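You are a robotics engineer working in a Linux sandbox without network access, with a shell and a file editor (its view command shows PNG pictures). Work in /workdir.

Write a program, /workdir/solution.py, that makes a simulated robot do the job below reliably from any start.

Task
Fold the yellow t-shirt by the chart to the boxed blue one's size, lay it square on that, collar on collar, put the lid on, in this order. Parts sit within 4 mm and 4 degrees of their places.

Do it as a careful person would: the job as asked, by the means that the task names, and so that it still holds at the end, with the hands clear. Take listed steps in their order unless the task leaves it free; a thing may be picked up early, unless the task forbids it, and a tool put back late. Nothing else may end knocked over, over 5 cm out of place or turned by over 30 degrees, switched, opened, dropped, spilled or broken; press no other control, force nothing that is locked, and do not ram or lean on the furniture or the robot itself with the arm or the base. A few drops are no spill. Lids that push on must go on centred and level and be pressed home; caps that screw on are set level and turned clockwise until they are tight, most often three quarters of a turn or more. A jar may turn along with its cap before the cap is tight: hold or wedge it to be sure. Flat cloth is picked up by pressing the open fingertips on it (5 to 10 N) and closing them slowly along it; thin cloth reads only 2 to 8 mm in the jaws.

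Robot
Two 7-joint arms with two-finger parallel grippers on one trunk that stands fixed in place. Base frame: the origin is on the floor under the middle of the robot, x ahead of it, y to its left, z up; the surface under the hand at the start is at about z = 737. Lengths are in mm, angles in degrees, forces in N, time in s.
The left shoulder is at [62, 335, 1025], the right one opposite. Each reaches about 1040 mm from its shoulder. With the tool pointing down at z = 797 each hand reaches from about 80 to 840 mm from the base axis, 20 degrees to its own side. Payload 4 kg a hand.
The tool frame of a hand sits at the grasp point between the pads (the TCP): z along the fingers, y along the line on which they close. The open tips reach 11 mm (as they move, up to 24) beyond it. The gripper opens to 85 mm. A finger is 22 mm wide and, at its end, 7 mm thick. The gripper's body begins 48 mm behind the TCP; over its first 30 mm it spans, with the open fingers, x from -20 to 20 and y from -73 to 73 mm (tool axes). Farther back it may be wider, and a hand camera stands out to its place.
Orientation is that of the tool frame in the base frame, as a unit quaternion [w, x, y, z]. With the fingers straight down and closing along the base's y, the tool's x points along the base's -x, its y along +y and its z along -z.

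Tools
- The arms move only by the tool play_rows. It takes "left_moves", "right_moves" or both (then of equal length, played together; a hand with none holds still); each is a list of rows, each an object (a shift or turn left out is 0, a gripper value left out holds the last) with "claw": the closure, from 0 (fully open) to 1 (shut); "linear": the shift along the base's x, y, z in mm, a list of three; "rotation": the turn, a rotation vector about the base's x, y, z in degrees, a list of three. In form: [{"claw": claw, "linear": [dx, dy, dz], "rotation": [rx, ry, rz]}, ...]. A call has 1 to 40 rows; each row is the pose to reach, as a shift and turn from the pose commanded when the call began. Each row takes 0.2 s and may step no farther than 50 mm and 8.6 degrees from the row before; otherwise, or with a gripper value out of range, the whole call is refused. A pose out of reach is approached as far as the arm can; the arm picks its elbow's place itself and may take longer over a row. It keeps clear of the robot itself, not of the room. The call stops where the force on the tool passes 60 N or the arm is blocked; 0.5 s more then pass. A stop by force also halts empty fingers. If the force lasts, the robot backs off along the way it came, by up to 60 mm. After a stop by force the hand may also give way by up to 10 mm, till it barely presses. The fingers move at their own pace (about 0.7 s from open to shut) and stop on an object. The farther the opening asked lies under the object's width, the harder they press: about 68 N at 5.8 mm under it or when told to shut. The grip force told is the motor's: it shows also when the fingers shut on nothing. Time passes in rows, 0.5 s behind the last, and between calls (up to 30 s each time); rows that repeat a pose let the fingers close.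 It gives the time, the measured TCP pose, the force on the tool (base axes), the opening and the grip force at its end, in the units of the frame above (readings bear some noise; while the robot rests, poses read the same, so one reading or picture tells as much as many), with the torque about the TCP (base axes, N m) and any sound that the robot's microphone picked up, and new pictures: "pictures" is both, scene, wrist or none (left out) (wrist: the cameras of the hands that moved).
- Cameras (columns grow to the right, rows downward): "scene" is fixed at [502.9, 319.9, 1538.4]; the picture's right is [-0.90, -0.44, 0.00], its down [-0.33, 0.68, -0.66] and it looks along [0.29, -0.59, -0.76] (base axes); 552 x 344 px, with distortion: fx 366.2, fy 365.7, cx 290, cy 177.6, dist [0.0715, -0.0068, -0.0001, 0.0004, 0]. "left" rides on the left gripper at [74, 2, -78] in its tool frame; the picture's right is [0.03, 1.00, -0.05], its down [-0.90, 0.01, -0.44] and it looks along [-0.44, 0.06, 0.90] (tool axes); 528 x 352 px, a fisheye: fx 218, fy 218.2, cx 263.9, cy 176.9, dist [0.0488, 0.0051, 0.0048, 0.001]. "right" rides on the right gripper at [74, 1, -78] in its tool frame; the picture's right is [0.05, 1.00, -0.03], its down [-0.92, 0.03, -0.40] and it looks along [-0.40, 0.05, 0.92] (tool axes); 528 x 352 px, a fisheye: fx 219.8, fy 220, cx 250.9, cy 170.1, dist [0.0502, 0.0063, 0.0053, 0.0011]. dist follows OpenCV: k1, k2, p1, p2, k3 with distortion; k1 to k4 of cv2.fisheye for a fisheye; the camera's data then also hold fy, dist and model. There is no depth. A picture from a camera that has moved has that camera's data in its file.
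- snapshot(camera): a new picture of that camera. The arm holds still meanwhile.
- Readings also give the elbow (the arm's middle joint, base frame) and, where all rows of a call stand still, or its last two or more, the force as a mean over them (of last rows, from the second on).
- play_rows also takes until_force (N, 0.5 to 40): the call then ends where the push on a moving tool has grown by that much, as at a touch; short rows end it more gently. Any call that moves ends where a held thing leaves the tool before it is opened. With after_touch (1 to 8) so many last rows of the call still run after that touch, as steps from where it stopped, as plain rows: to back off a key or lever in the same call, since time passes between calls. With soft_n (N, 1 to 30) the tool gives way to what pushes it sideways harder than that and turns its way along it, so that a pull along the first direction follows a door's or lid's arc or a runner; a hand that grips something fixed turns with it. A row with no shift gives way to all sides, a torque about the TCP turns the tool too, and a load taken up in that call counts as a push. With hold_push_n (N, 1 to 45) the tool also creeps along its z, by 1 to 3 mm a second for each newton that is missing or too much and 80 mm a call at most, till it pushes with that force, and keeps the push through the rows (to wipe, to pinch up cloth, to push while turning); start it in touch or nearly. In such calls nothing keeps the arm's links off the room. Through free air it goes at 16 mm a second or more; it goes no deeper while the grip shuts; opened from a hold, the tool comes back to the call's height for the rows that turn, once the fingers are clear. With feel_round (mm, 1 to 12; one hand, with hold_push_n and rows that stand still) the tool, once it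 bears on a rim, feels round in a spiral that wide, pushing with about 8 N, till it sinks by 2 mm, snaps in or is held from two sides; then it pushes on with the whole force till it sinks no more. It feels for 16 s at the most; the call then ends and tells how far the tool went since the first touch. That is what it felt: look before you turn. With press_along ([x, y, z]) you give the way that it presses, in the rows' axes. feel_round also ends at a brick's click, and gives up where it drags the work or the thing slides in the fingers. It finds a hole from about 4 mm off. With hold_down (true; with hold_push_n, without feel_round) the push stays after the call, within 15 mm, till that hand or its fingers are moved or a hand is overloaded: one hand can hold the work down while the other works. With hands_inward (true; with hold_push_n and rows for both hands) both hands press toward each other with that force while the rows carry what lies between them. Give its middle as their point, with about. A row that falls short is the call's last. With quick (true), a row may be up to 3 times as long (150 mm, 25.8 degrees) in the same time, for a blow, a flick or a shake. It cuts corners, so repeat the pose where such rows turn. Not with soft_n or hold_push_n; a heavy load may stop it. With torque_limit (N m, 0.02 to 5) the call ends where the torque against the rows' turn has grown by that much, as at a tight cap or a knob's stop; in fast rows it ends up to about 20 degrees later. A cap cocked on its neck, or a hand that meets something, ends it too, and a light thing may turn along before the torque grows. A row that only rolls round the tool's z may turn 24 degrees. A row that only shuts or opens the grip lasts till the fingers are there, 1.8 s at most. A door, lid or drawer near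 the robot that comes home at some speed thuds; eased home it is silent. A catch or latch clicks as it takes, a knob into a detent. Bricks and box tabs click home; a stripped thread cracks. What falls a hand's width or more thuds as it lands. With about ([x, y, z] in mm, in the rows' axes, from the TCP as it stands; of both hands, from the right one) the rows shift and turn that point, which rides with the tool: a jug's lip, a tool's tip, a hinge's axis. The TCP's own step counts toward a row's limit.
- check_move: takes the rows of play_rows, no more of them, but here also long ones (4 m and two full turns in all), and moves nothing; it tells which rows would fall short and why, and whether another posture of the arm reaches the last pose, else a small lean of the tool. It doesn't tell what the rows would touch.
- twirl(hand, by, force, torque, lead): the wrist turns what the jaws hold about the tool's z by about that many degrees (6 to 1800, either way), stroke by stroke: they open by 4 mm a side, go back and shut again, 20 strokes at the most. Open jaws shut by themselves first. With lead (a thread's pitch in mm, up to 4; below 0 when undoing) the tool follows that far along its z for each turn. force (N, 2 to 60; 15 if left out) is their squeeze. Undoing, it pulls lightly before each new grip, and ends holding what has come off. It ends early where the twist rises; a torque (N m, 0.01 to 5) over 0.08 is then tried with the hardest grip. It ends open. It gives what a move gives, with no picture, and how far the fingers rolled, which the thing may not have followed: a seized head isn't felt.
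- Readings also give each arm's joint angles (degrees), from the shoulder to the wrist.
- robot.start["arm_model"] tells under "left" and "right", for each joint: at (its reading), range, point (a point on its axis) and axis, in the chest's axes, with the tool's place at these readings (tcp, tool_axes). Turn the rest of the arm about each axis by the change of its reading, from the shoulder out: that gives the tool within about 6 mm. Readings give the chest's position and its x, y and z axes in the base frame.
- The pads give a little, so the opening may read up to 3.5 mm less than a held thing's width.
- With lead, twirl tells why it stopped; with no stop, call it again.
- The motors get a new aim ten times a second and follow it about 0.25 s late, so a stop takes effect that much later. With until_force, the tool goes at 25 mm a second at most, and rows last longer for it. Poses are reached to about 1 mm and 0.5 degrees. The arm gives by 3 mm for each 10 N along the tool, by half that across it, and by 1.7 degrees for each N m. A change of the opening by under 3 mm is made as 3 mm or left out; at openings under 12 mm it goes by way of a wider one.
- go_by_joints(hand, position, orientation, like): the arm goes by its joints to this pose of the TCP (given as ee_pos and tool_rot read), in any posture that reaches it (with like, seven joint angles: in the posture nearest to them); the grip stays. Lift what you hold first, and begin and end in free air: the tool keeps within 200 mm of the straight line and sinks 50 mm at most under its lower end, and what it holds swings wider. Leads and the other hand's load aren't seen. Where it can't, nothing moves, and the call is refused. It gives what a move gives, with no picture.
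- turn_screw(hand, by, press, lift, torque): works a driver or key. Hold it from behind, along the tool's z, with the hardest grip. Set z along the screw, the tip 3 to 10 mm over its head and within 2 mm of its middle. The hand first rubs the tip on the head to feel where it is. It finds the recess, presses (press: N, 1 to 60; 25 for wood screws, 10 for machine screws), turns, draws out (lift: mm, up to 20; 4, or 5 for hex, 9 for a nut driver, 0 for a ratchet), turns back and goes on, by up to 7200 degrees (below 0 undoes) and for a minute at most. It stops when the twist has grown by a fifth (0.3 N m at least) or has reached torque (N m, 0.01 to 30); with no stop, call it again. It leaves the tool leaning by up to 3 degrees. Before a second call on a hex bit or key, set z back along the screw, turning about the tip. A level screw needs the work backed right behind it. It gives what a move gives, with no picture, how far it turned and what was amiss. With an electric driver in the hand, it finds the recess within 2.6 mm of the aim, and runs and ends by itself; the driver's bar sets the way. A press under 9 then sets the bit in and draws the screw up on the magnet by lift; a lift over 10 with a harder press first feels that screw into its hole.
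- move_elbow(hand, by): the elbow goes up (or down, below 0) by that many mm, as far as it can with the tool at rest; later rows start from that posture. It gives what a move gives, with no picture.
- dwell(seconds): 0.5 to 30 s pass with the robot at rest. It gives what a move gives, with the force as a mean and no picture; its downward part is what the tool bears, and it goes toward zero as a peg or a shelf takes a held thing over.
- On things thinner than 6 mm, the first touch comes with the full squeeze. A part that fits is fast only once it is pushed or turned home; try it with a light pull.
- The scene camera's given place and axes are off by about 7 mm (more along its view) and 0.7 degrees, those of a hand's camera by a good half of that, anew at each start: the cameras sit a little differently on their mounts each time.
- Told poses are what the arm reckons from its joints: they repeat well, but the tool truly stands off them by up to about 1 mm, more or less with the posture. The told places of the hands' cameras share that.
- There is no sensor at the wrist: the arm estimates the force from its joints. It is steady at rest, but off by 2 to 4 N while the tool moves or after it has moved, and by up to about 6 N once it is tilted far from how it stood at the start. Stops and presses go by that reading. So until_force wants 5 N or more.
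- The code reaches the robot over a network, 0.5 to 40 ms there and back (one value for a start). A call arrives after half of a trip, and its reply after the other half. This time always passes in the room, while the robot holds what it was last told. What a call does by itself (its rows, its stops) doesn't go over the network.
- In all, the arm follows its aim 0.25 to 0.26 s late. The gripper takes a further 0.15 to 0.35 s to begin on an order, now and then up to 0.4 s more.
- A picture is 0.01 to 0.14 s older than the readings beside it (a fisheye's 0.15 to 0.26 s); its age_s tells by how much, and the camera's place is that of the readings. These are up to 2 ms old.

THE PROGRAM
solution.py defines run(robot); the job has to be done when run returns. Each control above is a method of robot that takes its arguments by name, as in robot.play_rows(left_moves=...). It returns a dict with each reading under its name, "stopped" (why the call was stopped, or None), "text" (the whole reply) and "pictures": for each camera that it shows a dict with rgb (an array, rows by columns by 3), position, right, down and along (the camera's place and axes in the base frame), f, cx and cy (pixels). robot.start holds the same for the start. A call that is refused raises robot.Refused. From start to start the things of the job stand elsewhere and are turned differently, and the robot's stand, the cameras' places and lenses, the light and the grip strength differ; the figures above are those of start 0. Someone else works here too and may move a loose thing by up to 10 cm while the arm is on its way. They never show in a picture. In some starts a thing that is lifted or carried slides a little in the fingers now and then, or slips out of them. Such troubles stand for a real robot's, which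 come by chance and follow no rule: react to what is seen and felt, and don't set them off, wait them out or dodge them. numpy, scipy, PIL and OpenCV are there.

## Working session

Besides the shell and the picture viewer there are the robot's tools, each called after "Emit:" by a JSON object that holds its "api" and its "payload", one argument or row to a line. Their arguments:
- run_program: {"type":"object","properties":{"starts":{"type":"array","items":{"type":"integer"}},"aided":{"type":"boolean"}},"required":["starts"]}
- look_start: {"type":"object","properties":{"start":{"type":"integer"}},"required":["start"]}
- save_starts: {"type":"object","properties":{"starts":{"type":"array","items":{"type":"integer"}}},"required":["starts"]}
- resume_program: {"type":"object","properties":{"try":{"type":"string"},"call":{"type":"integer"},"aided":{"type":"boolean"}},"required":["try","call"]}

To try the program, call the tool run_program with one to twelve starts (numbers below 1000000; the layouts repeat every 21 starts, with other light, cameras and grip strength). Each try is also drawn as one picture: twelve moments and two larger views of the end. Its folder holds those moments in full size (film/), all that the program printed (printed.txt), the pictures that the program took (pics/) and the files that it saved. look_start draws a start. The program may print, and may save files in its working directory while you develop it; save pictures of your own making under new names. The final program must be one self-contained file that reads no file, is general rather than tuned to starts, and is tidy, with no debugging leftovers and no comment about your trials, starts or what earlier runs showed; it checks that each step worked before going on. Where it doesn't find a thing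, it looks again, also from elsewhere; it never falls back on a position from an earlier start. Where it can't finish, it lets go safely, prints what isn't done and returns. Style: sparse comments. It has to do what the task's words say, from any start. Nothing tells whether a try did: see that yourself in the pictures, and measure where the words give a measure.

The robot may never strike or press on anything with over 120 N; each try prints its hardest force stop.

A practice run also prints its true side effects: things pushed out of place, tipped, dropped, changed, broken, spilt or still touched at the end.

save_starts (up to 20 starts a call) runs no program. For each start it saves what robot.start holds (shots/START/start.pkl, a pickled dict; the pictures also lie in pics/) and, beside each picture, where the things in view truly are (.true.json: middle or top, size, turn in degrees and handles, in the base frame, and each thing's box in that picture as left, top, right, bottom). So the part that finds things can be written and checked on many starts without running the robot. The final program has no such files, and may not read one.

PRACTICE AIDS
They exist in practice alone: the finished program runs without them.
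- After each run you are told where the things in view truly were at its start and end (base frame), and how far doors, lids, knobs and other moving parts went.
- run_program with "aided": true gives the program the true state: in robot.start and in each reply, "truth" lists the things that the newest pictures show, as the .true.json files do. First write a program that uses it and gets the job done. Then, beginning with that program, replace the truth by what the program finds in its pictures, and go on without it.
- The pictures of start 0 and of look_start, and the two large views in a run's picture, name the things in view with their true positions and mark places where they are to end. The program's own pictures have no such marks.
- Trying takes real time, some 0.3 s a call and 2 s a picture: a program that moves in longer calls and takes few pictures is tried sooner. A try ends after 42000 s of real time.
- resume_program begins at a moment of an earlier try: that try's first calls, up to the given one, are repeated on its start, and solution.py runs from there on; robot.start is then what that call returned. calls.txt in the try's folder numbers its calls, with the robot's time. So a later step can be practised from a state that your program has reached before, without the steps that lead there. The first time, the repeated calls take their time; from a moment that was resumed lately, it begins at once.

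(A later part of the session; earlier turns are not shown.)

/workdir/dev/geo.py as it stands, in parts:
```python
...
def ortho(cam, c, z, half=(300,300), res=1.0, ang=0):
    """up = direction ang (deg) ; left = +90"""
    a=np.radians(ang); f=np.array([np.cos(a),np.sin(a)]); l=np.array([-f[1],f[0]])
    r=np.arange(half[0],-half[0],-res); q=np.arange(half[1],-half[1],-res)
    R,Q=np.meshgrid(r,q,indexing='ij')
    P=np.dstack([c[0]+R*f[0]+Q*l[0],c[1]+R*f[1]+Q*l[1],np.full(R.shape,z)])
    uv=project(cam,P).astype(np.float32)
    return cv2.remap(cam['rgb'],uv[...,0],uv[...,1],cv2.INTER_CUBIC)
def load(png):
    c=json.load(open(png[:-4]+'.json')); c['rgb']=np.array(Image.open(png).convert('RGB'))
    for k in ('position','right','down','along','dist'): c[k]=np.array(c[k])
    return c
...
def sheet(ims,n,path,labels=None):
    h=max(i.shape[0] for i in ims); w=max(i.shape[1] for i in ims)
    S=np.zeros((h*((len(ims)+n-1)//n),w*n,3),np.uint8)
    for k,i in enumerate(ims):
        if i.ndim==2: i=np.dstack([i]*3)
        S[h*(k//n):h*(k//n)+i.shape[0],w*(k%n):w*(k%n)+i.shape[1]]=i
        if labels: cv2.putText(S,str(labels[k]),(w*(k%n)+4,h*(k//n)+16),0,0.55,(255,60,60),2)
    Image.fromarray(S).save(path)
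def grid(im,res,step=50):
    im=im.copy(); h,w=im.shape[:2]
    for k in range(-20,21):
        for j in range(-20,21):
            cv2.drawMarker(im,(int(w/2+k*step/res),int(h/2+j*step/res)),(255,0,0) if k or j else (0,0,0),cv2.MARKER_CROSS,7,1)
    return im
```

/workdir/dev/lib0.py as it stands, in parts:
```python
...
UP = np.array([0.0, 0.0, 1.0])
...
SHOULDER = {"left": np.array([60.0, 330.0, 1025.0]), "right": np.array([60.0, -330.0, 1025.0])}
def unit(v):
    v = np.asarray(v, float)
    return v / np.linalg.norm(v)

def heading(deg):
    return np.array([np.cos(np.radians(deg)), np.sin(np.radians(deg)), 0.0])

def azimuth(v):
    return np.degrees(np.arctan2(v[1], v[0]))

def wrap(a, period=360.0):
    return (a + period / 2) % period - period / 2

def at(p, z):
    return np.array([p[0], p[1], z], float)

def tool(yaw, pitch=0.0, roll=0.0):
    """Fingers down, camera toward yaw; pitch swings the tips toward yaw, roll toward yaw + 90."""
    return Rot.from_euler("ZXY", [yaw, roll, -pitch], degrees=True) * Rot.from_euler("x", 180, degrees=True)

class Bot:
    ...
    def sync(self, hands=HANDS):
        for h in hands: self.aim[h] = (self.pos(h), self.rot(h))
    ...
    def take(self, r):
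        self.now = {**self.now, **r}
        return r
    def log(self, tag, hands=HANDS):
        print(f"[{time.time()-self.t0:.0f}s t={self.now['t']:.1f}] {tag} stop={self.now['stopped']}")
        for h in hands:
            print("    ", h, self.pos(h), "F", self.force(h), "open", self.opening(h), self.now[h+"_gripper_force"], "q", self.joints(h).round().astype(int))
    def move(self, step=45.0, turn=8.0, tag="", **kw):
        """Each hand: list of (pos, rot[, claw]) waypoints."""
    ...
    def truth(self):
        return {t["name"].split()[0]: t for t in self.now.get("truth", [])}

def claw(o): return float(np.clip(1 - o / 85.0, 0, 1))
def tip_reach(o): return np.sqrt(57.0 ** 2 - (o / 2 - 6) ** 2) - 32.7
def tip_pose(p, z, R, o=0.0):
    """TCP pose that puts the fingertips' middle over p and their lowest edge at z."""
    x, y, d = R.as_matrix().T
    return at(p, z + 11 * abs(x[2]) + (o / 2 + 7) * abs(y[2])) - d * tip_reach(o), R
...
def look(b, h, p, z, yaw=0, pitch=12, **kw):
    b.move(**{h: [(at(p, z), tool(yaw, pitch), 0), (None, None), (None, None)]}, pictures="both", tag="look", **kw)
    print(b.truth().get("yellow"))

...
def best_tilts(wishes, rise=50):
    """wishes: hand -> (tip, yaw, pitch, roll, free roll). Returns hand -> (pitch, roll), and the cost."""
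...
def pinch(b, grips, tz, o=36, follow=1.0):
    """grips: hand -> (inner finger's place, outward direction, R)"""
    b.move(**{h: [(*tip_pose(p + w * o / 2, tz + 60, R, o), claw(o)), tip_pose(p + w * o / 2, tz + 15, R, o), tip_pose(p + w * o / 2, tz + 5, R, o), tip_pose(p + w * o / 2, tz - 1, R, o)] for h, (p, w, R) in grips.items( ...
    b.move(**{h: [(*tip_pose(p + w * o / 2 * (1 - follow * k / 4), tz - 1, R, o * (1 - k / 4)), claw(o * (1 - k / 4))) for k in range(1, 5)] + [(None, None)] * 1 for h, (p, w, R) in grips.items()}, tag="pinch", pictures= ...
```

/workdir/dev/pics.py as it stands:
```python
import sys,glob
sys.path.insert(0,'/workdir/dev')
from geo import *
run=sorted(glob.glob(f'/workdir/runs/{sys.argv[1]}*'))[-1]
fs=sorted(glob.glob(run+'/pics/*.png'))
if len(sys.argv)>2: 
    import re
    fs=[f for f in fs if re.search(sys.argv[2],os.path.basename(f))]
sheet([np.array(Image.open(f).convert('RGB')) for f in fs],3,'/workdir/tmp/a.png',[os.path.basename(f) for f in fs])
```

Emit:
{"api": "resume_program", "payload": {
  "try": "005_start12",
  "call": 9,
  "aided": true
}}

```text
start 12: the program ran to its end; ended at 41 s after 7 calls; force stops 0; side effects: none; picture: runs/007_start12/film.png
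truly, at the start (base frame, mm): yellow baby t-shirt middle [737.0, 105.0, 752.0], its own corners (two of the hem, then the upper outer ends) [[552.0, -26.0, 752.0], [559.0, 243.0, 754.0], [830.0, 312.0, 753.0], [820.0, -107.0, 753.0]], the middle of its top edge [898.0, 101.0, 751.0], 100% lying open; white bow lid middle [736.0, -530.0, 803.0], turned -76.0 degrees
truly, at the end (base frame, mm): yellow baby t-shirt middle [730.0, 111.0, 757.0], its own corners (two of the hem, then the upper outer ends) [[552.0, 93.0, 764.0], [554.0, 134.0, 765.0], [811.0, 61.0, 768.0], [819.0, 156.0, 769.0]], the middle of its top edge [890.0, 111.0, 751.0], 49% lying open; white bow lid middle [736.0, -530.0, 803.0], turned -76.0 degrees; folded blue baby t-shirt middle [751.0, -244.0, 766.0]; baby gift box middle [753.0, -243.0, 770.0], turned -86.0 degrees
tilts [8. 0.] [20.  0.] gap 39.0 cost 0.3
tilts [ 24. -40.] [36. 16.] gap 36.0 cost 1.8
tilts [ 16. -16.] [28.  8.] gap 65.0 cost 0.0
[2s t=29.0] above miss {'left': 0.1, 'right': 0.9} stop=None
     left [540.1   9.2 884.3] F [0.1 0.1 1.1] open 85.2 0.0 q [ 45  40  15  81  -6  53 -29]
     right [773.2 -74.4 884.4] F [ 0.  -1.7  2.2] open 30.4 0.1 q [ 10  64 -44  44  53  68 -44]
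[5s t=30.5] press miss {'left': 3.4, 'right': 4.1} stop=None
     left [571.  -10.2 775.4] F [-1.3  1.4  5.3] open 36.4 0.8 q [ 42  53  13  77  -8  44 -29]
     right [804.6 -93.4 777.2] F [-1.3 -1.   8.1] open 36.4 0.4 q [  9  73 -40  43  54  58 -43]
[23s t=32.5] pinch miss {'left': 4.2, 'right': 4.5} stop=None
     left [570.8   6.3 776.8] F [-0.4 -1.   4.2] open 2.8 42.2 q [ 41  51  12  80  -8  42 -27]
     right [804.8 -74.4 778.5] F [-1.2 -1.   6.1] open 1.6 50.0 q [ 11  74 -41  40  55  60 -44]
[45s t=35.2] over miss {'left': 0.9, 'right': 0.4} stop=None
     left [565.9  90.1 784.3] F [ 2.1 -1.8 -1.6] open 2.4 40.7 q [-24  62 -48 117  -7 -14   5]
     right [802.5 143.9 794.2] F [ 1.3 -3.1  1.6] open 1.6 49.6 q [ 28  76 -33  38  62  40 -71]
[54s t=36.9] release miss {'left': 0.7, 'right': 0.9} stop=None
     left [550.6 120.6 833.8] F [ 1.5 -0.8 -0.1] open 29.6 0.1 q [-31  54 -52 121  -8  -8   4]
     right [787.9 173.4 844.2] F [ 0.  -3.  -0.3] open 30.4 0.0 q [ 31  74 -36  33  61  47 -69]
[56s t=39.6]  miss {'left': 1.0, 'right': 0.4} stop=None
     left [560.  199.6 949.9] F [-1.9  2.3  0.1] open 29.6 0.0 q [  8  33 -12  80   7  68 -20]
     right [ 660.4 -160.1  949.1] F [-0.9 -1.5  2.9] open 30.4 0.1 q [ -1  56 -51  49  40  89 -35]
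[57s t=41.3] look miss {'left': 0.7} stop=None
     left [659.8 104.4 979.2] F [ 0.6  0.6 -0.4] open 85.2 0.0 q [ 19  41  -9  61  12  68 -28]
{'name': 'yellow baby t-shirt', 'centre': [730.0, 111.0, 757.0], 'corners': [[892.0, 172.0, 757.0], [550.0, 184.0, 751.0], [547.0, 49.0, 752.0], [884.0, 41.0, 755.0]], 'top_z': 773.0, 'own_corners': [[552.0, 93.0, 764.0], [554.0, 134.0, 765.0], [811.0, 61.0, 768.0], [819.0, 156.0, 769.0]], 'lies_open': 0.49, 'neck': [890.0, 111.0, 751.0]}
```

```bash
cd /workdir/dev; cat ../runs/007_start12/calls.txt | tr '\n' ';'; ls ../runs/007_start12/pics/*.png | xargs -n1 basename | tr '\n' ' '; cat > top.py <<'EOF'
import sys
sys.path.insert(0,'/workdir/dev')
from geo import *
# run x y z yaw half names...
run=sorted(glob.glob(f'/workdir/runs/{sys.argv[1]}*'))[-1]
x,y,z,yaw,half=map(float,sys.argv[2:7])
ims=[]
for n in sys.argv[7:]:
    raw=n.endswith('!'); n=n.rstrip('!')
    f=sorted(glob.glob(f'{run}/pics/*{n}.png'))[-1]
    c=load(f)
    ims.append(c['rgb'] if raw else grid(ortho(c,[x,y],z,(half,half),half/264,yaw),half/264))
sheet(ims,min(3,len(ims)),'/workdir/tmp/a.png',sys.argv[7:])
EOF
python3 top.py 007 700 110 756 0 220 left scene!
```

```text
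1 5.5 s play_rows;2 8.3 s play_rows;3 9.2 s play_rows;4 17.1 s play_rows;5 19.0 s play_rows;6 20.9 s play_rows;7 23.0 s play_rows;8 24.8 s play_rows;9 26.8 s play_rows;10 29.0 s play_rows;11 30.5 s play_rows;12 32.5 s play_rows;13 35.2 s play_rows;14 36.9 s play_rows;15 39.6 s play_rows;16 41.3 s play_rows;013_left.png 013_scene.png 016_left.png 016_right.png 018_left.png 018_right.png 018_scene.png 019_left.png 019_right.png 021_left.png 021_scene.png 
```

View /workdir/tmp/a.png

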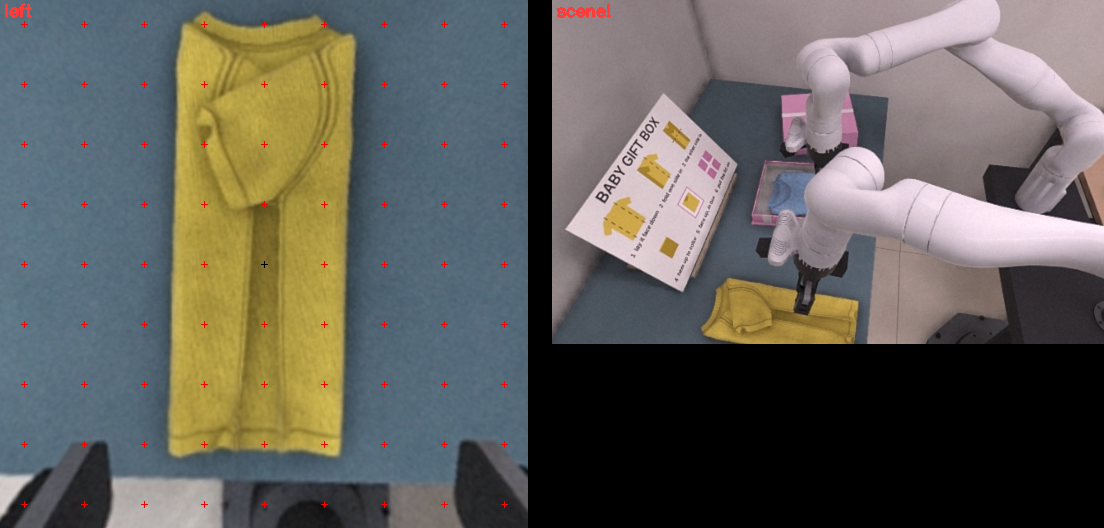

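```bash
cd /workdir; cat > dev/e5.py <<'EOF'

def hem_fold(b, O, yaw, tz, drag, mid=181):
    U, V = heading(yaw), heading(yaw + 90)
    side = {"left": 1, "right": -1}
    yaws = {h: yaw + 90 * s for h, s in side.items()}
    u0 = 26; d = mid - u0
    start = {h: at(O + u0 * U + 48 * s * V, tz) for h, s in side.items()}
    def point(h, a):
        return start[h] + U * (d - drag - d * np.cos(np.radians(a))) + UP * (0.72 * d * np.sin(np.radians(a)) + 20)
    t0, _ = best_tilts({h: (start[h], yaws[h], -20, 0, False) for h in side})
    t2, _ = best_tilts({h: (point(h, 180) + 30 * U, yaws[h], t0[h][0], s * 32, True) for h, s in side.items()})
    def arc(h, a):
        p = point(h, a)
        return tip_pose(p, p[2], tool(yaws[h], *[np.interp(a, (0, 90, 180), (t0[h][k], t0[h][k], t2[h][k])) for k in (0, 1)]))
    b.move(**{h: [tip_pose(start[h] + 100 * s * V, tz + 150, tool(yaws[h], *t0[h]))] for h, s in side.items()}, tag="above")
    pinch(b, {h: (start[h], -U, tool(yaws[h], *t0[h])) for h in side}, tz)
    b.move(**{h: [(b.aim[h][0] + 15 * UP - 15 * U, None), arc(h, 0)] for h in side}, step=30, tag="drag", pictures="both")
    print(b.truth().get("yellow"))
    b.move(**{h: [arc(h, a) for a in range(15, 91, 15)] for h in side}, tag="up", pictures="both")
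    print(b.truth().get("yellow"))
    b.move(**{h: [arc(h, a) for a in range(105, 181, 15)] for h in side}, tag="over", pictures="both")
    b.move(**{h: [(b.aim[h][0] + U * 3 + UP * 1, None, claw(30)), (b.aim[h][0] + U * 6 + UP * 2, None), (b.aim[h][0] + U * 12 + UP * 3, None), (b.aim[h][0] + U * 25 + UP * 4, None), (b.aim[h][0] + U * 40 + UP * 10, None), (b.aim[h][0] + U * 20 + UP * 50, None)] for h in side}, tag="release", pictures="wrist")
    b.move(**{h: [(b.aim[h][0] + 120 * s * V + 100 * UP - 100 * U, tool(yaws[h], *t0[h]))] for h, s in side.items()}, tag="away")

def run(robot):
    b = Bot(robot)
    tz = 749
    hem_fold(b, np.array([543., 116, 0]), -1.3, tz, 195)
    b.move(left=[([560, 200, tz + 200], tool(0, 0))], right=[([560, -160, tz + 200], tool(0, 0))])
    look(b, "left", [560, 105], tz + 130)
EOF
cat dev/lib0.py dev/e5.py > solution.py
```

```text
(no output)
```

Emit:
{"api": "resume_program", "payload": {
  "try": "007_start12",
  "call": 16,
  "aided": true
}}

```text
start 12: the program ran to its end; ended at 63 s after 10 calls; force stops 0; side effects: none; picture: runs/008_start12/film.png
truly, at the start (base frame, mm): yellow baby t-shirt middle [737.0, 105.0, 752.0], its own corners (two of the hem, then the upper outer ends) [[552.0, -26.0, 752.0], [559.0, 243.0, 754.0], [830.0, 312.0, 753.0], [820.0, -107.0, 753.0]], the middle of its top edge [898.0, 101.0, 751.0], 100% lying open; white bow lid middle [736.0, -530.0, 803.0], turned -76.0 degrees
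truly, at the end (base frame, mm): yellow baby t-shirt middle [615.0, 114.0, 762.0], its own corners (two of the hem, then the upper outer ends) [[716.0, 93.0, 751.0], [715.0, 133.0, 756.0], [619.0, 65.0, 764.0], [624.0, 162.0, 765.0]], the middle of its top edge [691.0, 122.0, 751.0], 26% lying open; white bow lid middle [736.0, -530.0, 803.0], turned -76.0 degrees; folded blue baby t-shirt middle [751.0, -244.0, 766.0]; baby gift box middle [753.0, -243.0, 770.0], turned -86.0 degrees
en 2.8 34.3 q [  23   43  -30  110   18   18 -150]
{'name': 'yellow baby t-shirt', 'centre': [531.0, 118.0, 755.0], 'corners': [[691.0, 181.0, 757.0], [372.0, 191.0, 765.0], [370.0, 52.0, 771.0], [684.0, 50.0, 755.0]], 'top_z': 787.0, 'own_corners': [[373.0, 98.0, 783.0], [365.0, 143.0, 783.0], [612.0, 68.0, 768.0], [617.0, 164.0, 769.0]], 'lies_open': 0.46, 'neck': [689.0, 120.0, 751.0]}
[60s t=52.4] up miss {'left': 1.2, 'right': 0.4} stop=None
     left [531.4 172.7 906.7] F [-1.7  0.6 -0.4] open 2.8 29.4 q [  4  32  -2  94 -23  55 -82]
     right [527.8  60.  907.3] F [-0.3  0.6  2.9] open 2.8 34.4 q [  11   46  -38   77   14   52 -136]
{'name': 'yellow baby t-shirt', 'centre': [564.0, 117.0, 782.0], 'corners': [[691.0, 181.0, 757.0], [502.0, 187.0, 754.0], [494.0, 52.0, 766.0], [684.0, 50.0, 754.0]], 'top_z': 898.0, 'own_corners': [[533.0, 93.0, 895.0], [526.0, 135.0, 894.0], [612.0, 68.0, 768.0], [617.0, 164.0, 769.0]], 'lies_open': 0.3, 'neck': [689.0, 120.0, 751.0]}
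[77s t=54.2] over miss {'left': 0.7, 'right': 0.4} stop=None
     left [689.1 168.9 795.9] F [-2.   0.3  1.2] open 2.8 29.2 q [  5  65   1  47 -22  76 -88]
     right [682.9  55.3 795.1] F [-1.4 -0.9  3.1] open 2.8 34.7 q [  11   70  -36   47   14   58 -120]
[89s t=56.0] release miss {'left': 1.8, 'right': 1.9} stop=None
     left [707.4 169.3 844.8] F [-0.7 -0.8 -1.7] open 30.0 0.1 q [  5  66   1  36 -22  86 -91]
     right [702.2  54.4 843.5] F [-0.5  0.1 -1.2] open 30.0 0.0 q [  13   70  -38   36   15   68 -120]
[90s t=58.2] away miss {'left': 1.5, 'right': 0.6} stop=None
     left [611.9 290.9 944.8] F [ 0.2  0.2 -1.1] open 30.0 0.0 q [ -7  39   1  72 -21  73 -75]
     right [599.7 -62.5 945.4] F [0.6 0.2 1.8] open 30.0 0.0 q [  -4   46  -42   70   13   62 -122]
[92s t=61.1]  miss {'left': 1.3, 'right': 0.8} stop=None
     left [561.  200.1 948.1] F [-1.3  2.2 -0.4] open 30.0 0.1 q [  6  34 -15  80   9  68 -21]
     right [ 559.5 -159.6  949.5] F [-0.5  0.4  1.9] open 30.0 0.1 q [-10  46 -56  76  38  77 -46]
[93s t=63.4] look miss {'left': 1.1} stop=None
     left [561.  105.2 878.7] F [-0.4  0.7  0.9] open 85.2 0.1 q [ 21  35 -10  92  16  43 -39]
{'name': 'yellow baby t-shirt', 'centre': [615.0, 114.0, 762.0], 'corners': [[708.0, 184.0, 762.0], [543.0, 181.0, 768.0], [542.0, 46.0, 760.0], [714.0, 52.0, 769.0]], 'top_z': 783.0, 'own_corners': [[716.0, 93.0, 751.0], [715.0, 133.0, 756.0], [619.0, 65.0, 764.0], [624.0, 162.0, 765.0]], 'lies_open': 0.26, 'neck': [691.0, 122.0, 751.0]}
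```

```bash
cd /workdir; head -20 runs/008_start12/printed.txt | cut -c1-420; tail -n +17 runs/008_start12/calls.txt | tr '\n' ';'; python3 dev/pics.py 008 '^(?!02[0-4]).*(left|scene)'
```

```text
tilts [-20.   0.] [-20.   0.] gap 68.0 cost 0.0
tilts [-20.   8.] [-24.   0.] gap 71.0 cost 1.0
[2s t=44.6] above miss {'left': 1.2, 'right': 0.8} stop=None
     left [572.6 272.5 924.5] F [-0.2 -0.1 -0.6] open 85.2 0.0 q [ -4  35   2  84 -23  65 -72]
     right [564.9 -40.2 925.4] F [ 0.3 -1.2  1.7] open 30.4 0.1 q [  -2   44  -42   79   13   55 -126]
[7s t=46.5] press miss {'left': 4.5, 'right': 5.0} stop=None
     left [554.3 171.4 777.4] F [-0.5  0.6  8.7] open 36.8 0.9 q [  3  46  -4  96 -28  39 -73]
     right [550.7  61.8 777.9] F [-2.   0.8  8.7] open 36.4 0.5 q [  13   58  -33   80   18   37 -135]
[26s t=48.5] pinch miss {'left': 5.0, 'right': 5.8} stop=None
     left [570.8 170.8 779.2] F [-1.6  0.5  8.7] open 2.8 30.5 q [  4  48  -3  92 -27  42 -74]
     right [567.6  61.5 779.6] F [-3.3 -0.7  8.4] open 2.8 34.8 q [  12   59  -34   76   18   40 -132]
[45s t=50.6] drag miss {'left': 0.3, 'right': 0.5} stop=None
     left [375.3 176.3 795.1] F [ 0.3 -0.4 -0.1] open 2.8 29.0 q [ -3  33 -16 130 -37  19 -63]
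     right [372.4  63.6 795.7] F [ 1.1 -0.3  2.4] open 2.8 34.3 q [  23   43  -30  110   18   18 -150]
{'name': 'yellow baby t-shirt', 'centre': [531.0, 118.0, 755.0], 'corners': [[691.0, 181.0, 757.0], [372.0, 191.0, 765.0], [370.0, 52.0, 771.0], [684.0, 50.0, 755.0]], 'top_z': 787.0, 'own_corners': [[373.0, 98.0, 783.0], [365.0, 143.0, 783.0], [612.0, 68.0, 768.0], [617.0, 164.0, 769.0]], 'lies_open': 0.46, 'neck': [689.0, 120.0, 751.0]}
[60s t=52.4] up miss {'left': 1.2, 'right': 0.4} stop=None
     left [531.4 172.7 906.7] F [-1.7  0.6 -0.4] open 2.8 29.4 q [  4  32  -2  94 -23  55 -82]
     right [527.8  60.  907.3] F [-0.3  0.6  2.9] open 2.8 34.4 q [  11   46  -38   77   14   52 -136]
{'name': 'yellow baby t-shirt', 'centre': [564.0, 117.0, 782.0], 'corners': [[691.0, 181.0, 757.0], [502.0, 187.0, 754.0], [494.0, 52.0, 766.0], [684.0, 50.0, 754.0]], 'top_z': 898.0, 'own_corners': [[533.0, 93.0, 895.0], [526.0, 135.0, 894.0], [612.0, 68.0, 768.0], [617.0, 164.0, 769.0]], 'lies_open': 0.3, 'neck': [689.0, 120.0, 751.0]}
[77s t=54.2] over miss {'left': 0.7, 'right': 0.4} stop=None
17 44.6 s play_rows;18 46.5 s play_rows;19 48.5 s play_rows;20 50.6 s play_rows;21 52.4 s play_rows;22 54.2 s play_rows;23 56.0 s play_rows;24 58.2 s play_rows;25 61.1 s play_rows;26 63.4 s play_rows;
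```

View /workdir/tmp/a.png

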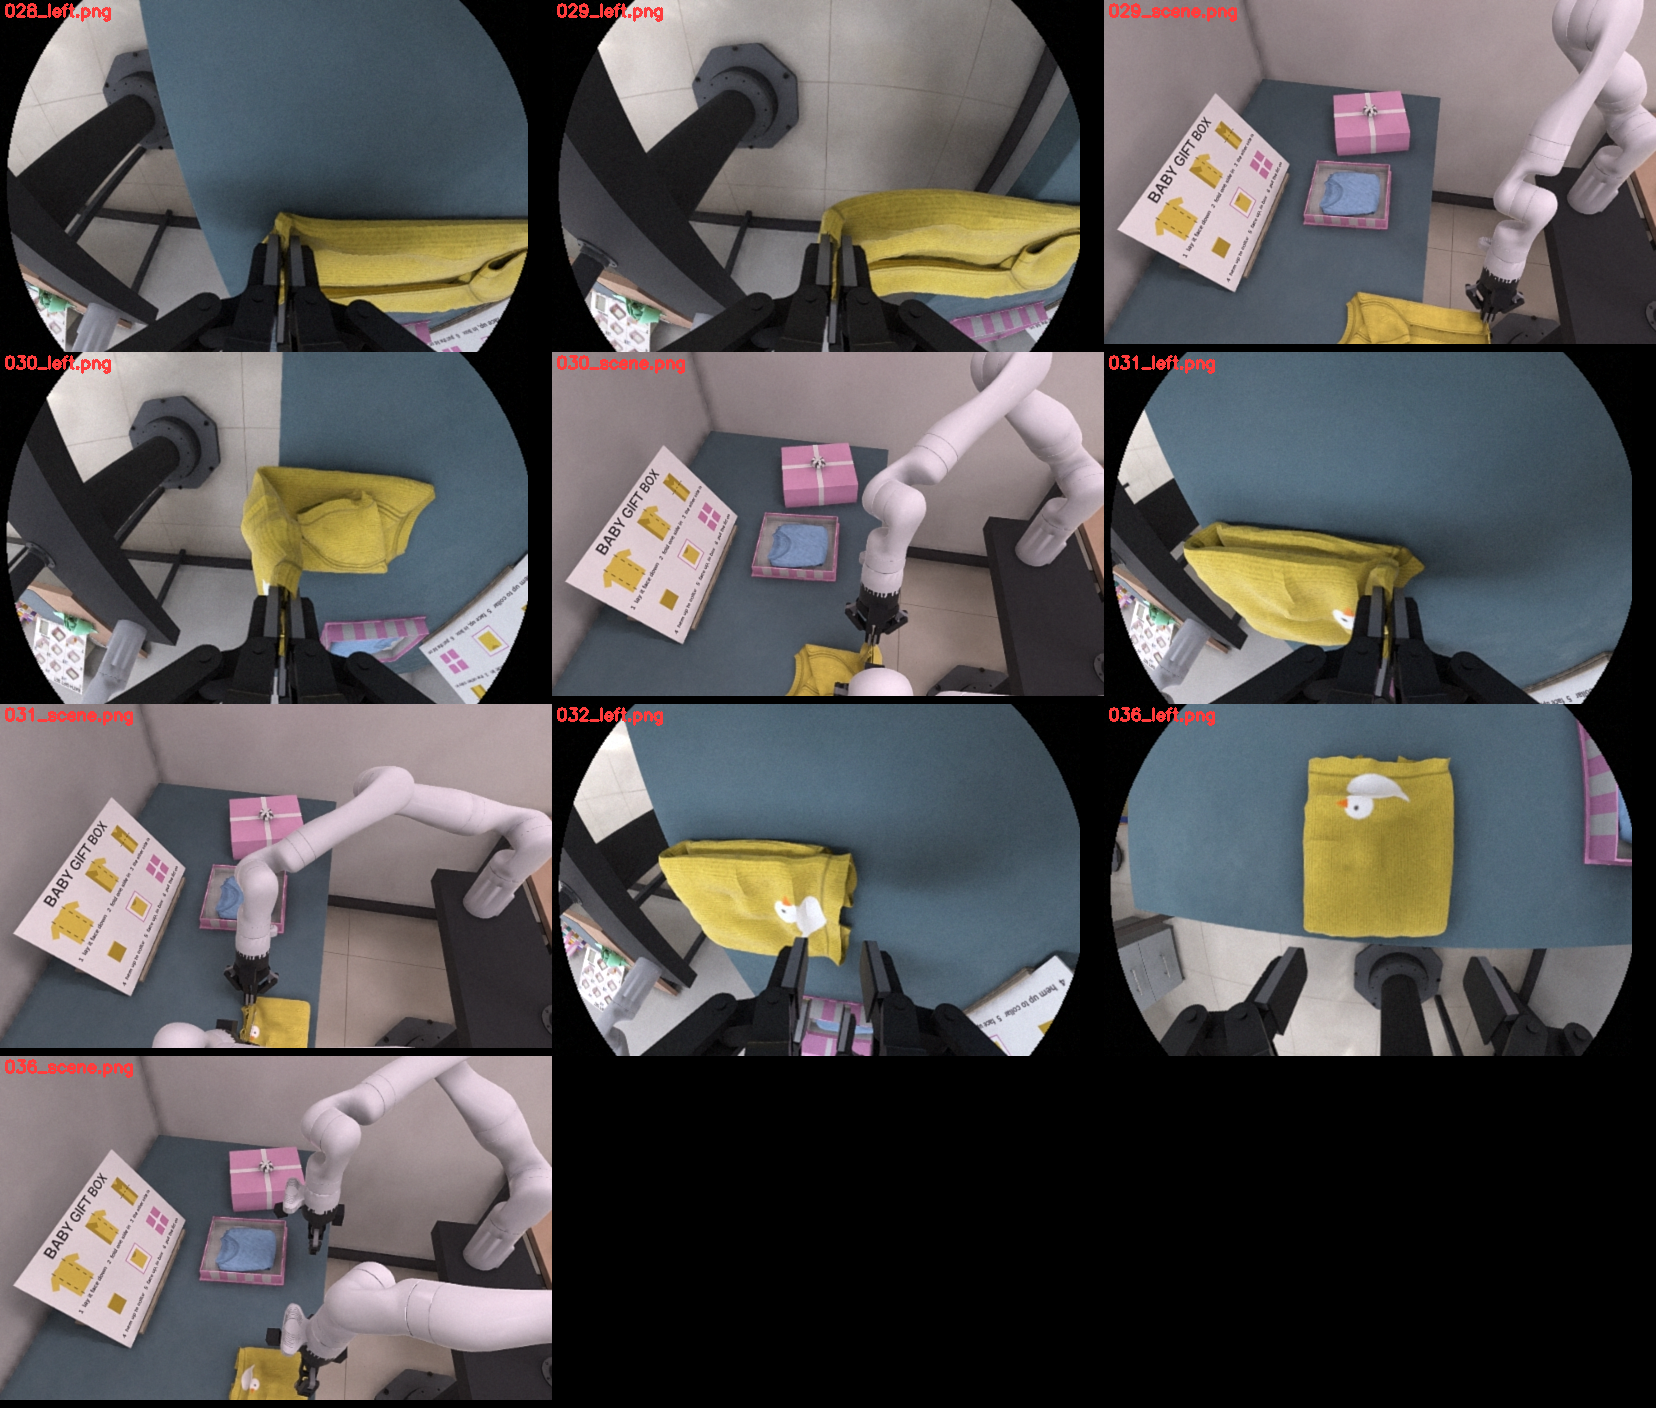

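```bash
cd /workdir; cat > dev/e6.py <<'EOF'

def fingers(p, R, o=0): return np.asarray(p, float) - R.apply([0, 0, tip_reach(o)]), R

def run(robot):
    b = Bot(robot)
    tz = 749; yaw = -1.3
    U, V = heading(yaw), heading(yaw + 90)
    R = tool(yaw)
    b.move(left=[(*tip_pose([660, 115], tz + 35, R, 70), claw(70))], right=[([480, -160, tz + 150], tool(-90, 0, 20))])
    b.move(left=[tip_pose([660, 115], tz + 2, R, 70)], until_force=6, tag="press", pictures="wrist")
    b.move(left=[(b.aim["left"][0] - 66 * U, None)], step=15, tag="slide", pictures="both")
    print(b.truth().get("yellow"))
    b.move(left=[(b.aim["left"][0] + 60 * UP, None), ([540, 330, tz + 120], tool(-90, 20), 0), ([540, 300, tz + 40], tool(-90, 70))], tag="side view", pictures="wrist")
    print(b.truth().get("yellow"))
    E = np.array([521., 116, tz])
    R = tool(yaw - 90, 0, 78)
    b.move(right=[(*fingers(E - 60 * U + 80 * UP - 100 * V, tool(yaw - 90, 0, 55)), 0), fingers(E - 55 * U + 8 * UP, R), fingers(E - 6 * U + 0 * UP, R)], tag="approach", pictures="both")
    b.take(b.robot.snapshot(camera="left"))
EOF
cat dev/lib0.py dev/e6.py > solution.py
```

```text
(no output)
```

Emit:
{"api": "resume_program", "payload": {
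  "try": "008_start12",
  "call": 26,
  "aided": true
}}

```text
start 12: the program ran to its end; ended at 80 s after 6 calls; force stops 0; side effects: none; picture: runs/009_start12/film.png
truly, at the start (base frame, mm): yellow baby t-shirt middle [737.0, 105.0, 752.0], its own corners (two of the hem, then the upper outer ends) [[552.0, -26.0, 752.0], [559.0, 243.0, 754.0], [830.0, 312.0, 753.0], [820.0, -107.0, 753.0]], the middle of its top edge [898.0, 101.0, 751.0], 100% lying open; white bow lid middle [736.0, -530.0, 803.0], turned -76.0 degrees
truly, at the end (base frame, mm): yellow baby t-shirt middle [549.0, 117.0, 758.0], its own corners (two of the hem, then the upper outer ends) [[648.0, 94.0, 751.0], [649.0, 134.0, 755.0], [552.0, 67.0, 763.0], [557.0, 165.0, 764.0]], the middle of its top edge [625.0, 124.0, 751.0], 26% lying open; white bow lid middle [736.0, -530.0, 803.0], turned -76.0 degrees; folded blue baby t-shirt middle [751.0, -244.0, 766.0]; baby gift box middle [753.0, -243.0, 770.0], turned -86.0 degrees
[3s t=66.3]  miss {'left': 1.4, 'right': 0.3} stop=None
     left [658.8 115.7 800. ] F [-1.3  1.2  1.4] open 70.0 0.0 q [ 14  58 -13  59  12  64 -25]
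     right [ 479.8 -160.1  899.2] F [ 1.7 -1.6  1.6] open 30.0 0.1 q [  12   22  -22  116   37   31 -151]
NOTE  0]]
stopped in row 1 (left hand): the force on the tool changed by as much as was asked; the commanded pose now lies on the row's line, as far along as the tool got ["stopped in row 1 (left hand): the force on the tool changed by as much as was asked; the commanded pose now lies on the row's line, as far along as the tool got"]
[18s t=68.4] press miss {'left': 7.8} stop=stopped in row 1 (left hand): the force on the tool changed by as much as was asked; the commanded pose now lies on the row's line, as far along as the tool got
     left [660.  114.8 775.2] F [-1.6  1.2  2.8] open 70.4 0.7 q [ 14  60 -12  60  12  61 -25]
[32s t=69.9] slide miss {'left': 1.1} stop=None
     left [593.5 117.3 775. ] F [1.  1.7 4.2] open 70.4 0.7 q [ 15  53 -12  78  13  51 -29]
{'name': 'yellow baby t-shirt', 'centre': [551.0, 116.0, 758.0], 'corners': [[643.0, 185.0, 765.0], [479.0, 183.0, 766.0], [480.0, 49.0, 753.0], [649.0, 54.0, 769.0]], 'top_z': 775.0, 'own_corners': [[650.0, 95.0, 751.0], [650.0, 134.0, 756.0], [554.0, 68.0, 760.0], [560.0, 165.0, 762.0]], 'lies_open': 0.26, 'neck': [627.0, 124.0, 751.0]}
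[45s t=74.6] side view miss {'left': 1.6} stop=None
     left [539.5 300.9 787.8] F [-0.1 -0.5 -2.4] open 85.2 0.0 q [-59  92 -66  80   9  63 107]
{'name': 'yellow baby t-shirt', 'centre': [549.0, 117.0, 758.0], 'corners': [[642.0, 187.0, 761.0], [477.0, 183.0, 759.0], [479.0, 49.0, 744.0], [648.0, 53.0, 766.0]], 'top_z': 778.0, 'own_corners': [[648.0, 94.0, 751.0], [649.0, 134.0, 755.0], [552.0, 67.0, 763.0], [557.0, 165.0, 764.0]], 'lies_open': 0.26, 'neck': [625.0, 124.0, 751.0]}
NOTE  0]] ["right hand out of reach, approached as far as the arm can: row 5 (row 5: the arm would meet the robot's body; short by 19.0 mm and 3.0 degrees)"]
[48s t=80.2] approach miss {'right': 157.0} stop=None
     right [4.429e+02 6.000e-01 8.479e+02] F [ 0.4 -2.9  1.8] open 85.2 0.0 q [ 94  46  39 124 -84 -21 -74]
```

```bash
cd /workdir; tail -n +27 runs/009_start12/calls.txt | tr '\n' ';'; python3 dev/pics.py 009 '^(?!03[0-6])'
```

```text
27 66.3 s play_rows;28 68.4 s play_rows;29 69.9 s play_rows;30 74.6 s play_rows;31 80.2 s play_rows;32 80.3 s snapshot;
```

View /workdir/tmp/a.png

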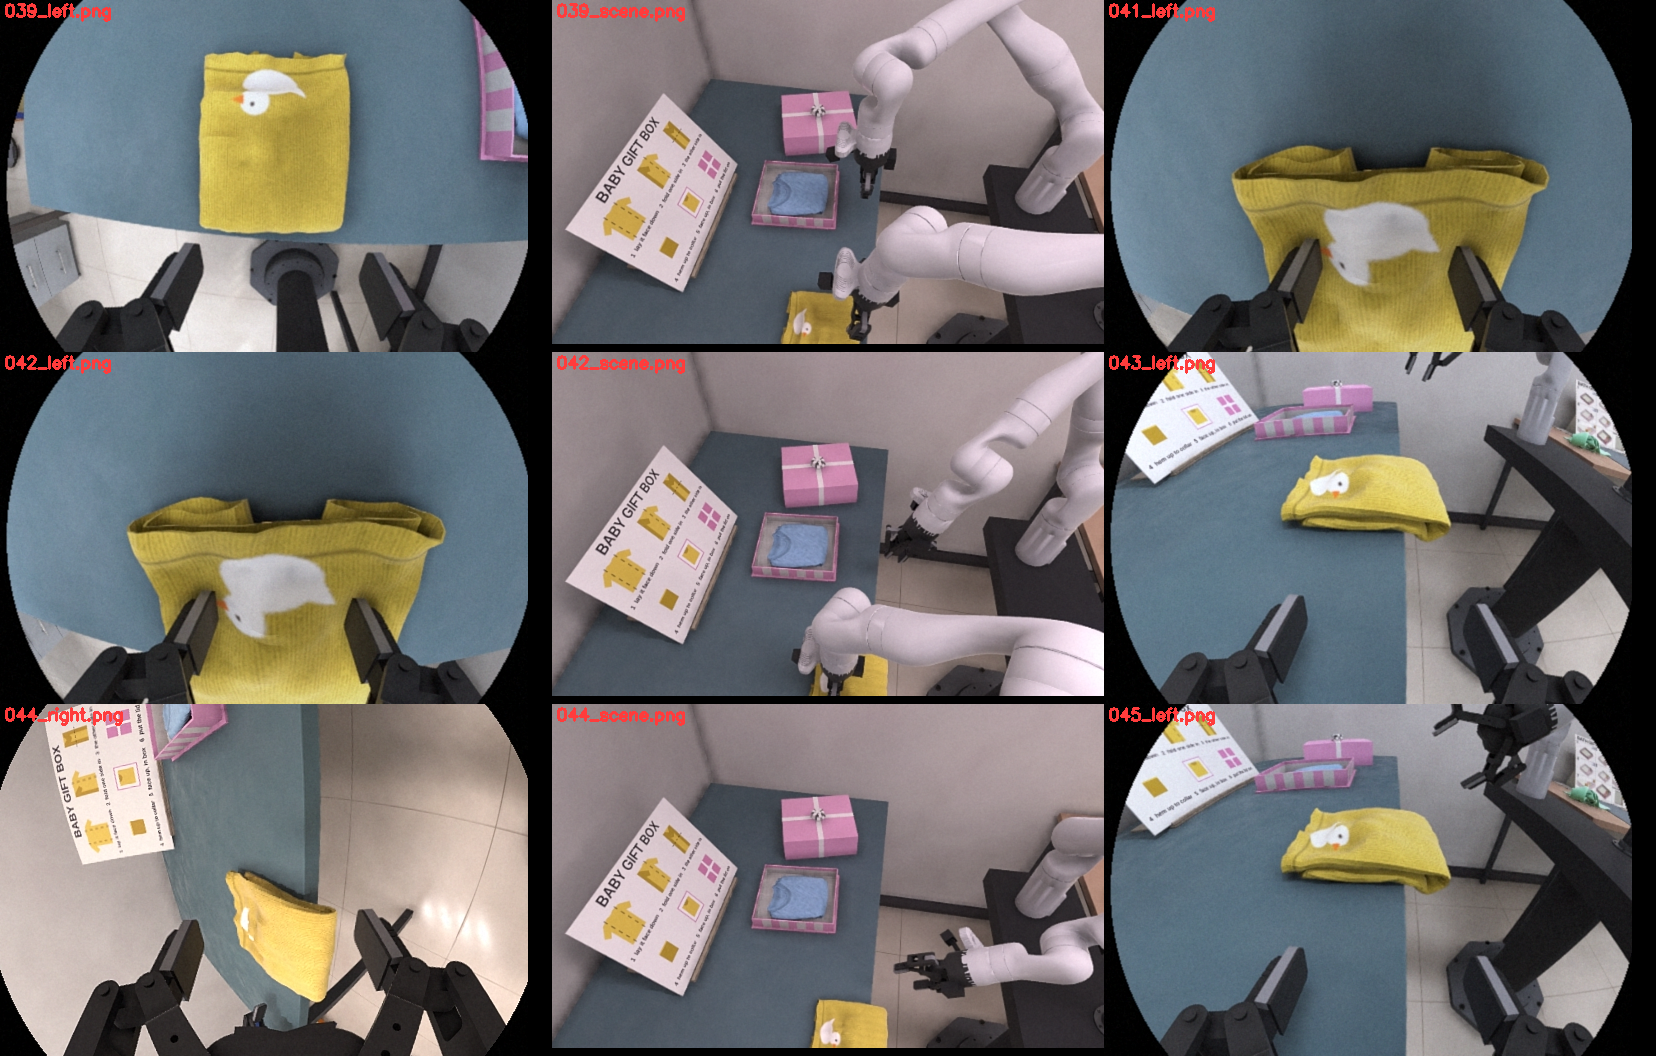

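```bash
cd /workdir; cat >> dev/lib0.py <<'EOF'

from scipy.optimize import least_squares
def fingers(p, R, o=0): return np.asarray(p, float) - R.apply([0, 0, tip_reach(o)]), R

def forward(model, q):
    R, t, points = np.eye(3), np.zeros(3), []
    for a, a0, p, w in zip(q, model["at"], model["point"], model["axis"]):
        points.append(R @ p + t)
        S = cv2.Rodrigues(np.radians(a - a0) * np.array(w))[0]
        R, t = R @ S, t + R @ (p - S @ p)
    return R @ model["tcp"] + t, R @ np.array(model["tool_axes"]).T, points

def posture(start, h, p, R, swivel=10):
    model, chest = start["arm_model"][h], np.array(start["chest position"])
    s = 1 if h == "left" else -1
    line = unit(p - R.apply([0, 0, 310]) - SHOULDER[h])
    side = unit(np.cross(UP, line))
    normal = Rot.from_rotvec(-s * np.radians(swivel) * line).apply(side)
    def error(q):
        tcp, axes, points = forward(model, q)
        return np.r_[tcp + chest - p, 100 * (axes - R.as_matrix()).ravel(), 0.3 * (points[3] - points[1]) @ normal]
    fits = [least_squares(error, [-s * azimuth(line), 45, 0, 80, 0, 60, q7], bounds=([-175, -126, -175, 2, -175, 0, -270], [175, 126, 175, 145, 175, 117, 270]), max_nfev=60) for q7 in (-90, 90)]
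    best = min(fits, key=lambda f: f.cost)
    return wrap(best.x), best.cost
EOF
cd dev; python3 -c "
from lib0 import *
import geo
d=geo.start(12)
for name,E,yaw,B,byaw in [('12',[521,116],-1,[753,-243],4),('7',[452,-190],-39,[397,-583],-37),('4',[490,175],3,[750,-182],-5),('1',[515,-10],-11,[595,-372],-11)]:
  U=heading(yaw);E=at(E,749);W=heading(byaw);B=at(B,749)
  for s in (1,-1):
    print(name,s)
    t=time.time()
    for p,R in [(E-60*U,tool(yaw+90*s,0,-75*s)),(E,tool(yaw+90*s,0,-75*s)),(E+40*U+100*UP,tool(yaw+90*s,0,-40*s)),(E+60*U+200*UP,tool(yaw+90*s,0,0)),(B+30*W+220*UP,tool(byaw-90*s,0,25*s)),(B-40*W+60*UP,tool(byaw-90*s,0,60*s)),(B-100*W+90*UP,tool(byaw-90*s,0,60*s))]:
        q,c=posture(d,'right',*fingers(p,R));print('   ',q.round().astype(int),round(c,1))
print(time.time()-t)
"
```

```text
12 1
    [ 74  74  -9  96 101  82 -78] 0.0
    [ 67  75  -9  93 108  80 -75] 0.0
    [ 50  47 -13  86  68  47 -18] 0.0
    [ 40  65  -9  11   9 104  48] 0.0
    [   1   43  -13   60   14   53 -101] 0.0
    [  1  53 -12 121 169  54 103] 0.0
    [  1  47 -14 132 168  60 102] 0.0
12 -1
    [ 74  74  -9  96 101  82 102] 0.0
    [ 67  75  -9  93 108  80 105] 0.0
    [ 50  47 -13  86  68  47 162] 0.0
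    [  40   65   -9   10    8  105 -132] 0.0
    [  1  43 -13  60  14  53  79] 0.0
    [  1  53 -12 121 169  54 -77] 0.0
    [  1  47 -14 132 168  60 -78] 0.0
7 1
    [ 69  74  -9 109  70  82 -95] 0.0
    [ 60  74  -9 112  79  82 -98] 0.0
    [ 31  33 -18 122  72  53 -55] 0.0
    [ -1  25 -21  91   9  66  29] 0.0
    [ -79   11  -48  116   18   33 -107] 0.0
    [-44  73 -71 145 105 113 121] 2810.3
    [-44  66 -87 145  83 109 122] 4176.6
7 -1
    [ 69  74  -9 109  70  82  85] 0.0
    [ 60  74  -9 112  79  82  82] 0.0
    [ 31  33 -18 122  72  53 125] 0.0
    [  -1   25  -21   91    9   66 -151] 0.0
    [-79  11 -48 116  18  33  73] 0.0
    [-44  74 -71 145 105 113 -59] 2815.5
    [-44  66 -87 145  82 109 -58] 4183.1
4 1
    [ 78  75  -9  90 100  81 -73] 0.0
    [ 72  76  -9  87 106  79 -70] 0.0
    [ 56  49 -13  81  65  49 -14] 0.0
    [ 46  69   4   2  -4 107  47] 25.0
    [  10   45  -13   56   22   58 -120] 0.0
    [ 17  53 -12 114 142  55 108] 0.0
    [ 21  47 -13 124 138  59 105] 0.0
4 -1
    [ 78  75  -9  90 100  81 107] 0.0
    [ 72  76  -9  87 106  79 110] 0.0
    [ 56  49 -13  80  65  49 166] 0.0
    [  46   69    4    2   -4  107 -133] 25.5
    [ 10  45 -13  56  22  58  60] 0.0
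    [ 17  53 -12 114 142  55 -72] 0.0
    [ 21  47 -13 124 138  59 -75] 0.0
1 1
    [ 72  74  -9 107  95  84 -90] 0.0
    [ 63  74  -9 106 103  83 -88] 0.0
    [ 41  40 -15 104  76  46 -33] 0.0
    [ 25  44 -13  55   9  82  43] 0.0
    [ -19   23  -23   97   21   39 -115] 0.0
    [ -5  53 -19 145 153  79  99] 113.4
    [ -1  43 -35 145 122  71 111] 886.8
1 -1
    [ 72  74  -9 107  95  84  90] 0.0
    [ 63  74  -9 106 103  83  93] 0.0
    [ 41  40 -15 104  76  46 147] 0.0
    [  25   44  -13   55    9   82 -137] 0.0
    [-19  23 -23  97  21  39  65] 0.0
    [ -5  53 -19 145 153  79 -81] 114.4
    [ -1  43 -35 145 122  71 -69] 889.8
0.20771074295043945
```

```bash
cd /workdir; cat > dev/e7.py <<'EOF'

def jump(b, h, p, R):
    q, c = posture(b.robot.start, h, p, R)
    r = b.take(b.robot.go_by_joints(hand=h, position=list(map(float, p)), orientation=np.roll(R.as_quat(), 1).tolist(), like=q.tolist()))
    b.sync([h]); b.log(f"jump {q.round()} {c:.1f}", [h])

def run(robot):
    b = Bot(robot)
    tz = 749; yaw = -1.3
    U, V = heading(yaw), heading(yaw + 90)
    E = np.array([521., 116, tz])
    R = tool(yaw + 90, 0, -76)
    b.move(right=[([480, -100, tz + 180], tool(-90, 0, 30))])
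    jump(b, "right", *fingers(E - 50 * U + 130 * UP - 100 * V, tool(yaw + 90, 0, -30)))
    b.move(right=[(*fingers(E - 55 * U + 70 * UP, tool(yaw + 90, 0, -55)), 0), fingers(E - 50 * U + 8 * UP, R), fingers(E - 8 * U + 0 * UP, R)], tag="approach", pictures="wrist")
    b.take(b.robot.snapshot(camera="left"))
    b.move(right=[(*fingers(E - 8 * U + k * 3 * UP, R), k / 4) for k in range(1, 5)] + [(None, None)], tag="clamp", pictures="wrist")
    b.take(b.robot.snapshot(camera="left"))
    b.move(right=[fingers(E + 15 * U + 70 * UP, tool(yaw + 90, 0, -55))], step=30, tag="lift")
    b.take(b.robot.snapshot(camera="left"))
    b.move(right=[fingers(E + 40 * U + 130 * UP - 20 * V, tool(yaw + 90, 0, -25)), fingers(E + 40 * U + 200 * UP - 100 * V, tool(yaw + 90, 0, 0))], step=30, tag="hang", pictures="both")
    b.take(b.robot.snapshot(camera="left"))
    print(b.truth().get("yellow"))
    b.move(right=[fingers([660, -100, tz + 215], tool(0, 0, 0)), fingers([740, -243, tz + 215], tool(4 - 90, 0, 8))], left=[([700, 200, tz + 100], tool(-90, 70)), ([720, 20, tz + 100], tool(-90, 70))], tag="flip", pictures="both")
    print(b.truth().get("yellow"))
EOF
cat dev/lib0.py dev/e7.py > solution.py
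```

```text
(no output)
```

Emit:
{"api": "resume_program", "payload": {
  "try": "009_start12",
  "call": 31,
  "aided": true
}}

```text
start 12: the program ran to its end; ended at 107 s after 11 calls; force stops 0; side effects: baby tee is still touched; picture: runs/010_start12/film.png
truly, at the start (base frame, mm): yellow baby t-shirt middle [737.0, 105.0, 752.0], its own corners (two of the hem, then the upper outer ends) [[552.0, -26.0, 752.0], [559.0, 243.0, 754.0], [830.0, 312.0, 753.0], [820.0, -107.0, 753.0]], the middle of its top edge [898.0, 101.0, 751.0], 100% lying open; white bow lid middle [736.0, -530.0, 803.0], turned -76.0 degrees
truly, at the end (base frame, mm): yellow baby t-shirt middle [741.0, -243.0, 923.0], its own corners (two of the hem, then the upper outer ends) [[736.0, -221.0, 822.0], [745.0, -266.0, 826.0], [750.0, -188.0, 924.0], [741.0, -292.0, 916.0]], the middle of its top edge [764.0, -251.0, 841.0], 8% lying open; white bow lid middle [736.0, -530.0, 803.0], turned -76.0 degrees; folded blue baby t-shirt middle [751.0, -244.0, 766.0]; baby gift box middle [753.0, -243.0, 770.0], turned -86.0 degrees
[1s t=82.6]  miss {'right': 1.7} stop=None
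     right [ 480.  -101.5  929.8] F [ 0.8 -1.8  1. ] open 85.2 0.0 q [  43   18    2  118 -136  -27   12]
[7s t=93.0] jump [ 42.  31. -18. 106.  57.  43. -11.] 0.0 stop=None
     right [456.7  17.  899.2] F [-0.4 -1.3  1.4] open 85.2 0.0 q [ 42  31 -18 106  56  42 -10]
[9s t=95.1] approach miss {'right': 1.2} stop=None
     right [490.  117.7 755.5] F [ 1.7 -2.8  4.8] open 85.2 0.0 q [ 90  77  24  94  88  53 -80]
[26s t=97.2] clamp miss {'right': 0.6} stop=None
     right [489.6 116.9 767.3] F [ 2.2 -3.6  2.8] open 6.4 57.7 q [ 90  76  24  95  88  53 -79]
[42s t=98.4] lift miss {'right': 1.5} stop=None
     right [516.2 117.2 833.7] F [-0.4 -1.4  1. ] open 6.4 57.1 q [ 75  53  15  97  82  39 -51]
[82s t=101.6] hang miss {'right': 0.7} stop=None
     right [558.9  15.8 973. ] F [-0.6 -2.3  2.1] open 6.4 55.8 q [ 20  49 -38  53  28  85  40]
{'name': 'yellow baby t-shirt', 'centre': [557.0, 17.0, 908.0], 'corners': [[588.0, 85.0, 824.0], [534.0, 79.0, 914.0], [532.0, -41.0, 970.0], [601.0, -34.0, 819.0]], 'top_z': 989.0, 'own_corners': [[569.0, -2.0, 808.0], [568.0, 40.0, 812.0], [546.0, -38.0, 908.0], [560.0, 66.0, 902.0]], 'lies_open': 0.09, 'neck': [541.0, 25.0, 824.0]}
[151s t=106.7] flip miss {'left': 0.9, 'right': 0.9} stop=None
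     left [719.9  19.1 849.2] F [ 0.8  1.  -2.8] open 85.2 0.0 q [-18  90 -71  50   2  57  95]
     right [ 737.2 -242.7  988.2] F [-0.2 -0.1  2.5] open 6.4 53.8 q [  7  51  -2  38   2  83 -94]
{'name': 'yellow baby t-shirt', 'centre': [741.0, -243.0, 923.0], 'corners': [[758.0, -179.0, 872.0], [703.0, -189.0, 828.0], [711.0, -306.0, 835.0], [770.0, -303.0, 852.0]], 'top_z': 1003.0, 'own_corners': [[736.0, -221.0, 822.0], [745.0, -266.0, 826.0], [750.0, -188.0, 924.0], [741.0, -292.0, 916.0]], 'lies_open': 0.08, 'neck': [764.0, -251.0, 841.0]}
```

```bash
cd /workdir; tail -n +31 runs/010_start12/calls.txt | tr '\n' ';'; python3 dev/pics.py 010 '.'
```

```text
31 80.2 s play_rows;32 82.6 s play_rows;33 93.0 s go_by_joints;34 95.1 s play_rows;35 95.1 s snapshot;36 97.2 s play_rows;37 97.2 s snapshot;38 98.4 s play_rows;39 98.4 s snapshot;40 101.6 s play_rows;41 101.6 s snapshot;42 106.7 s play_rows;
```

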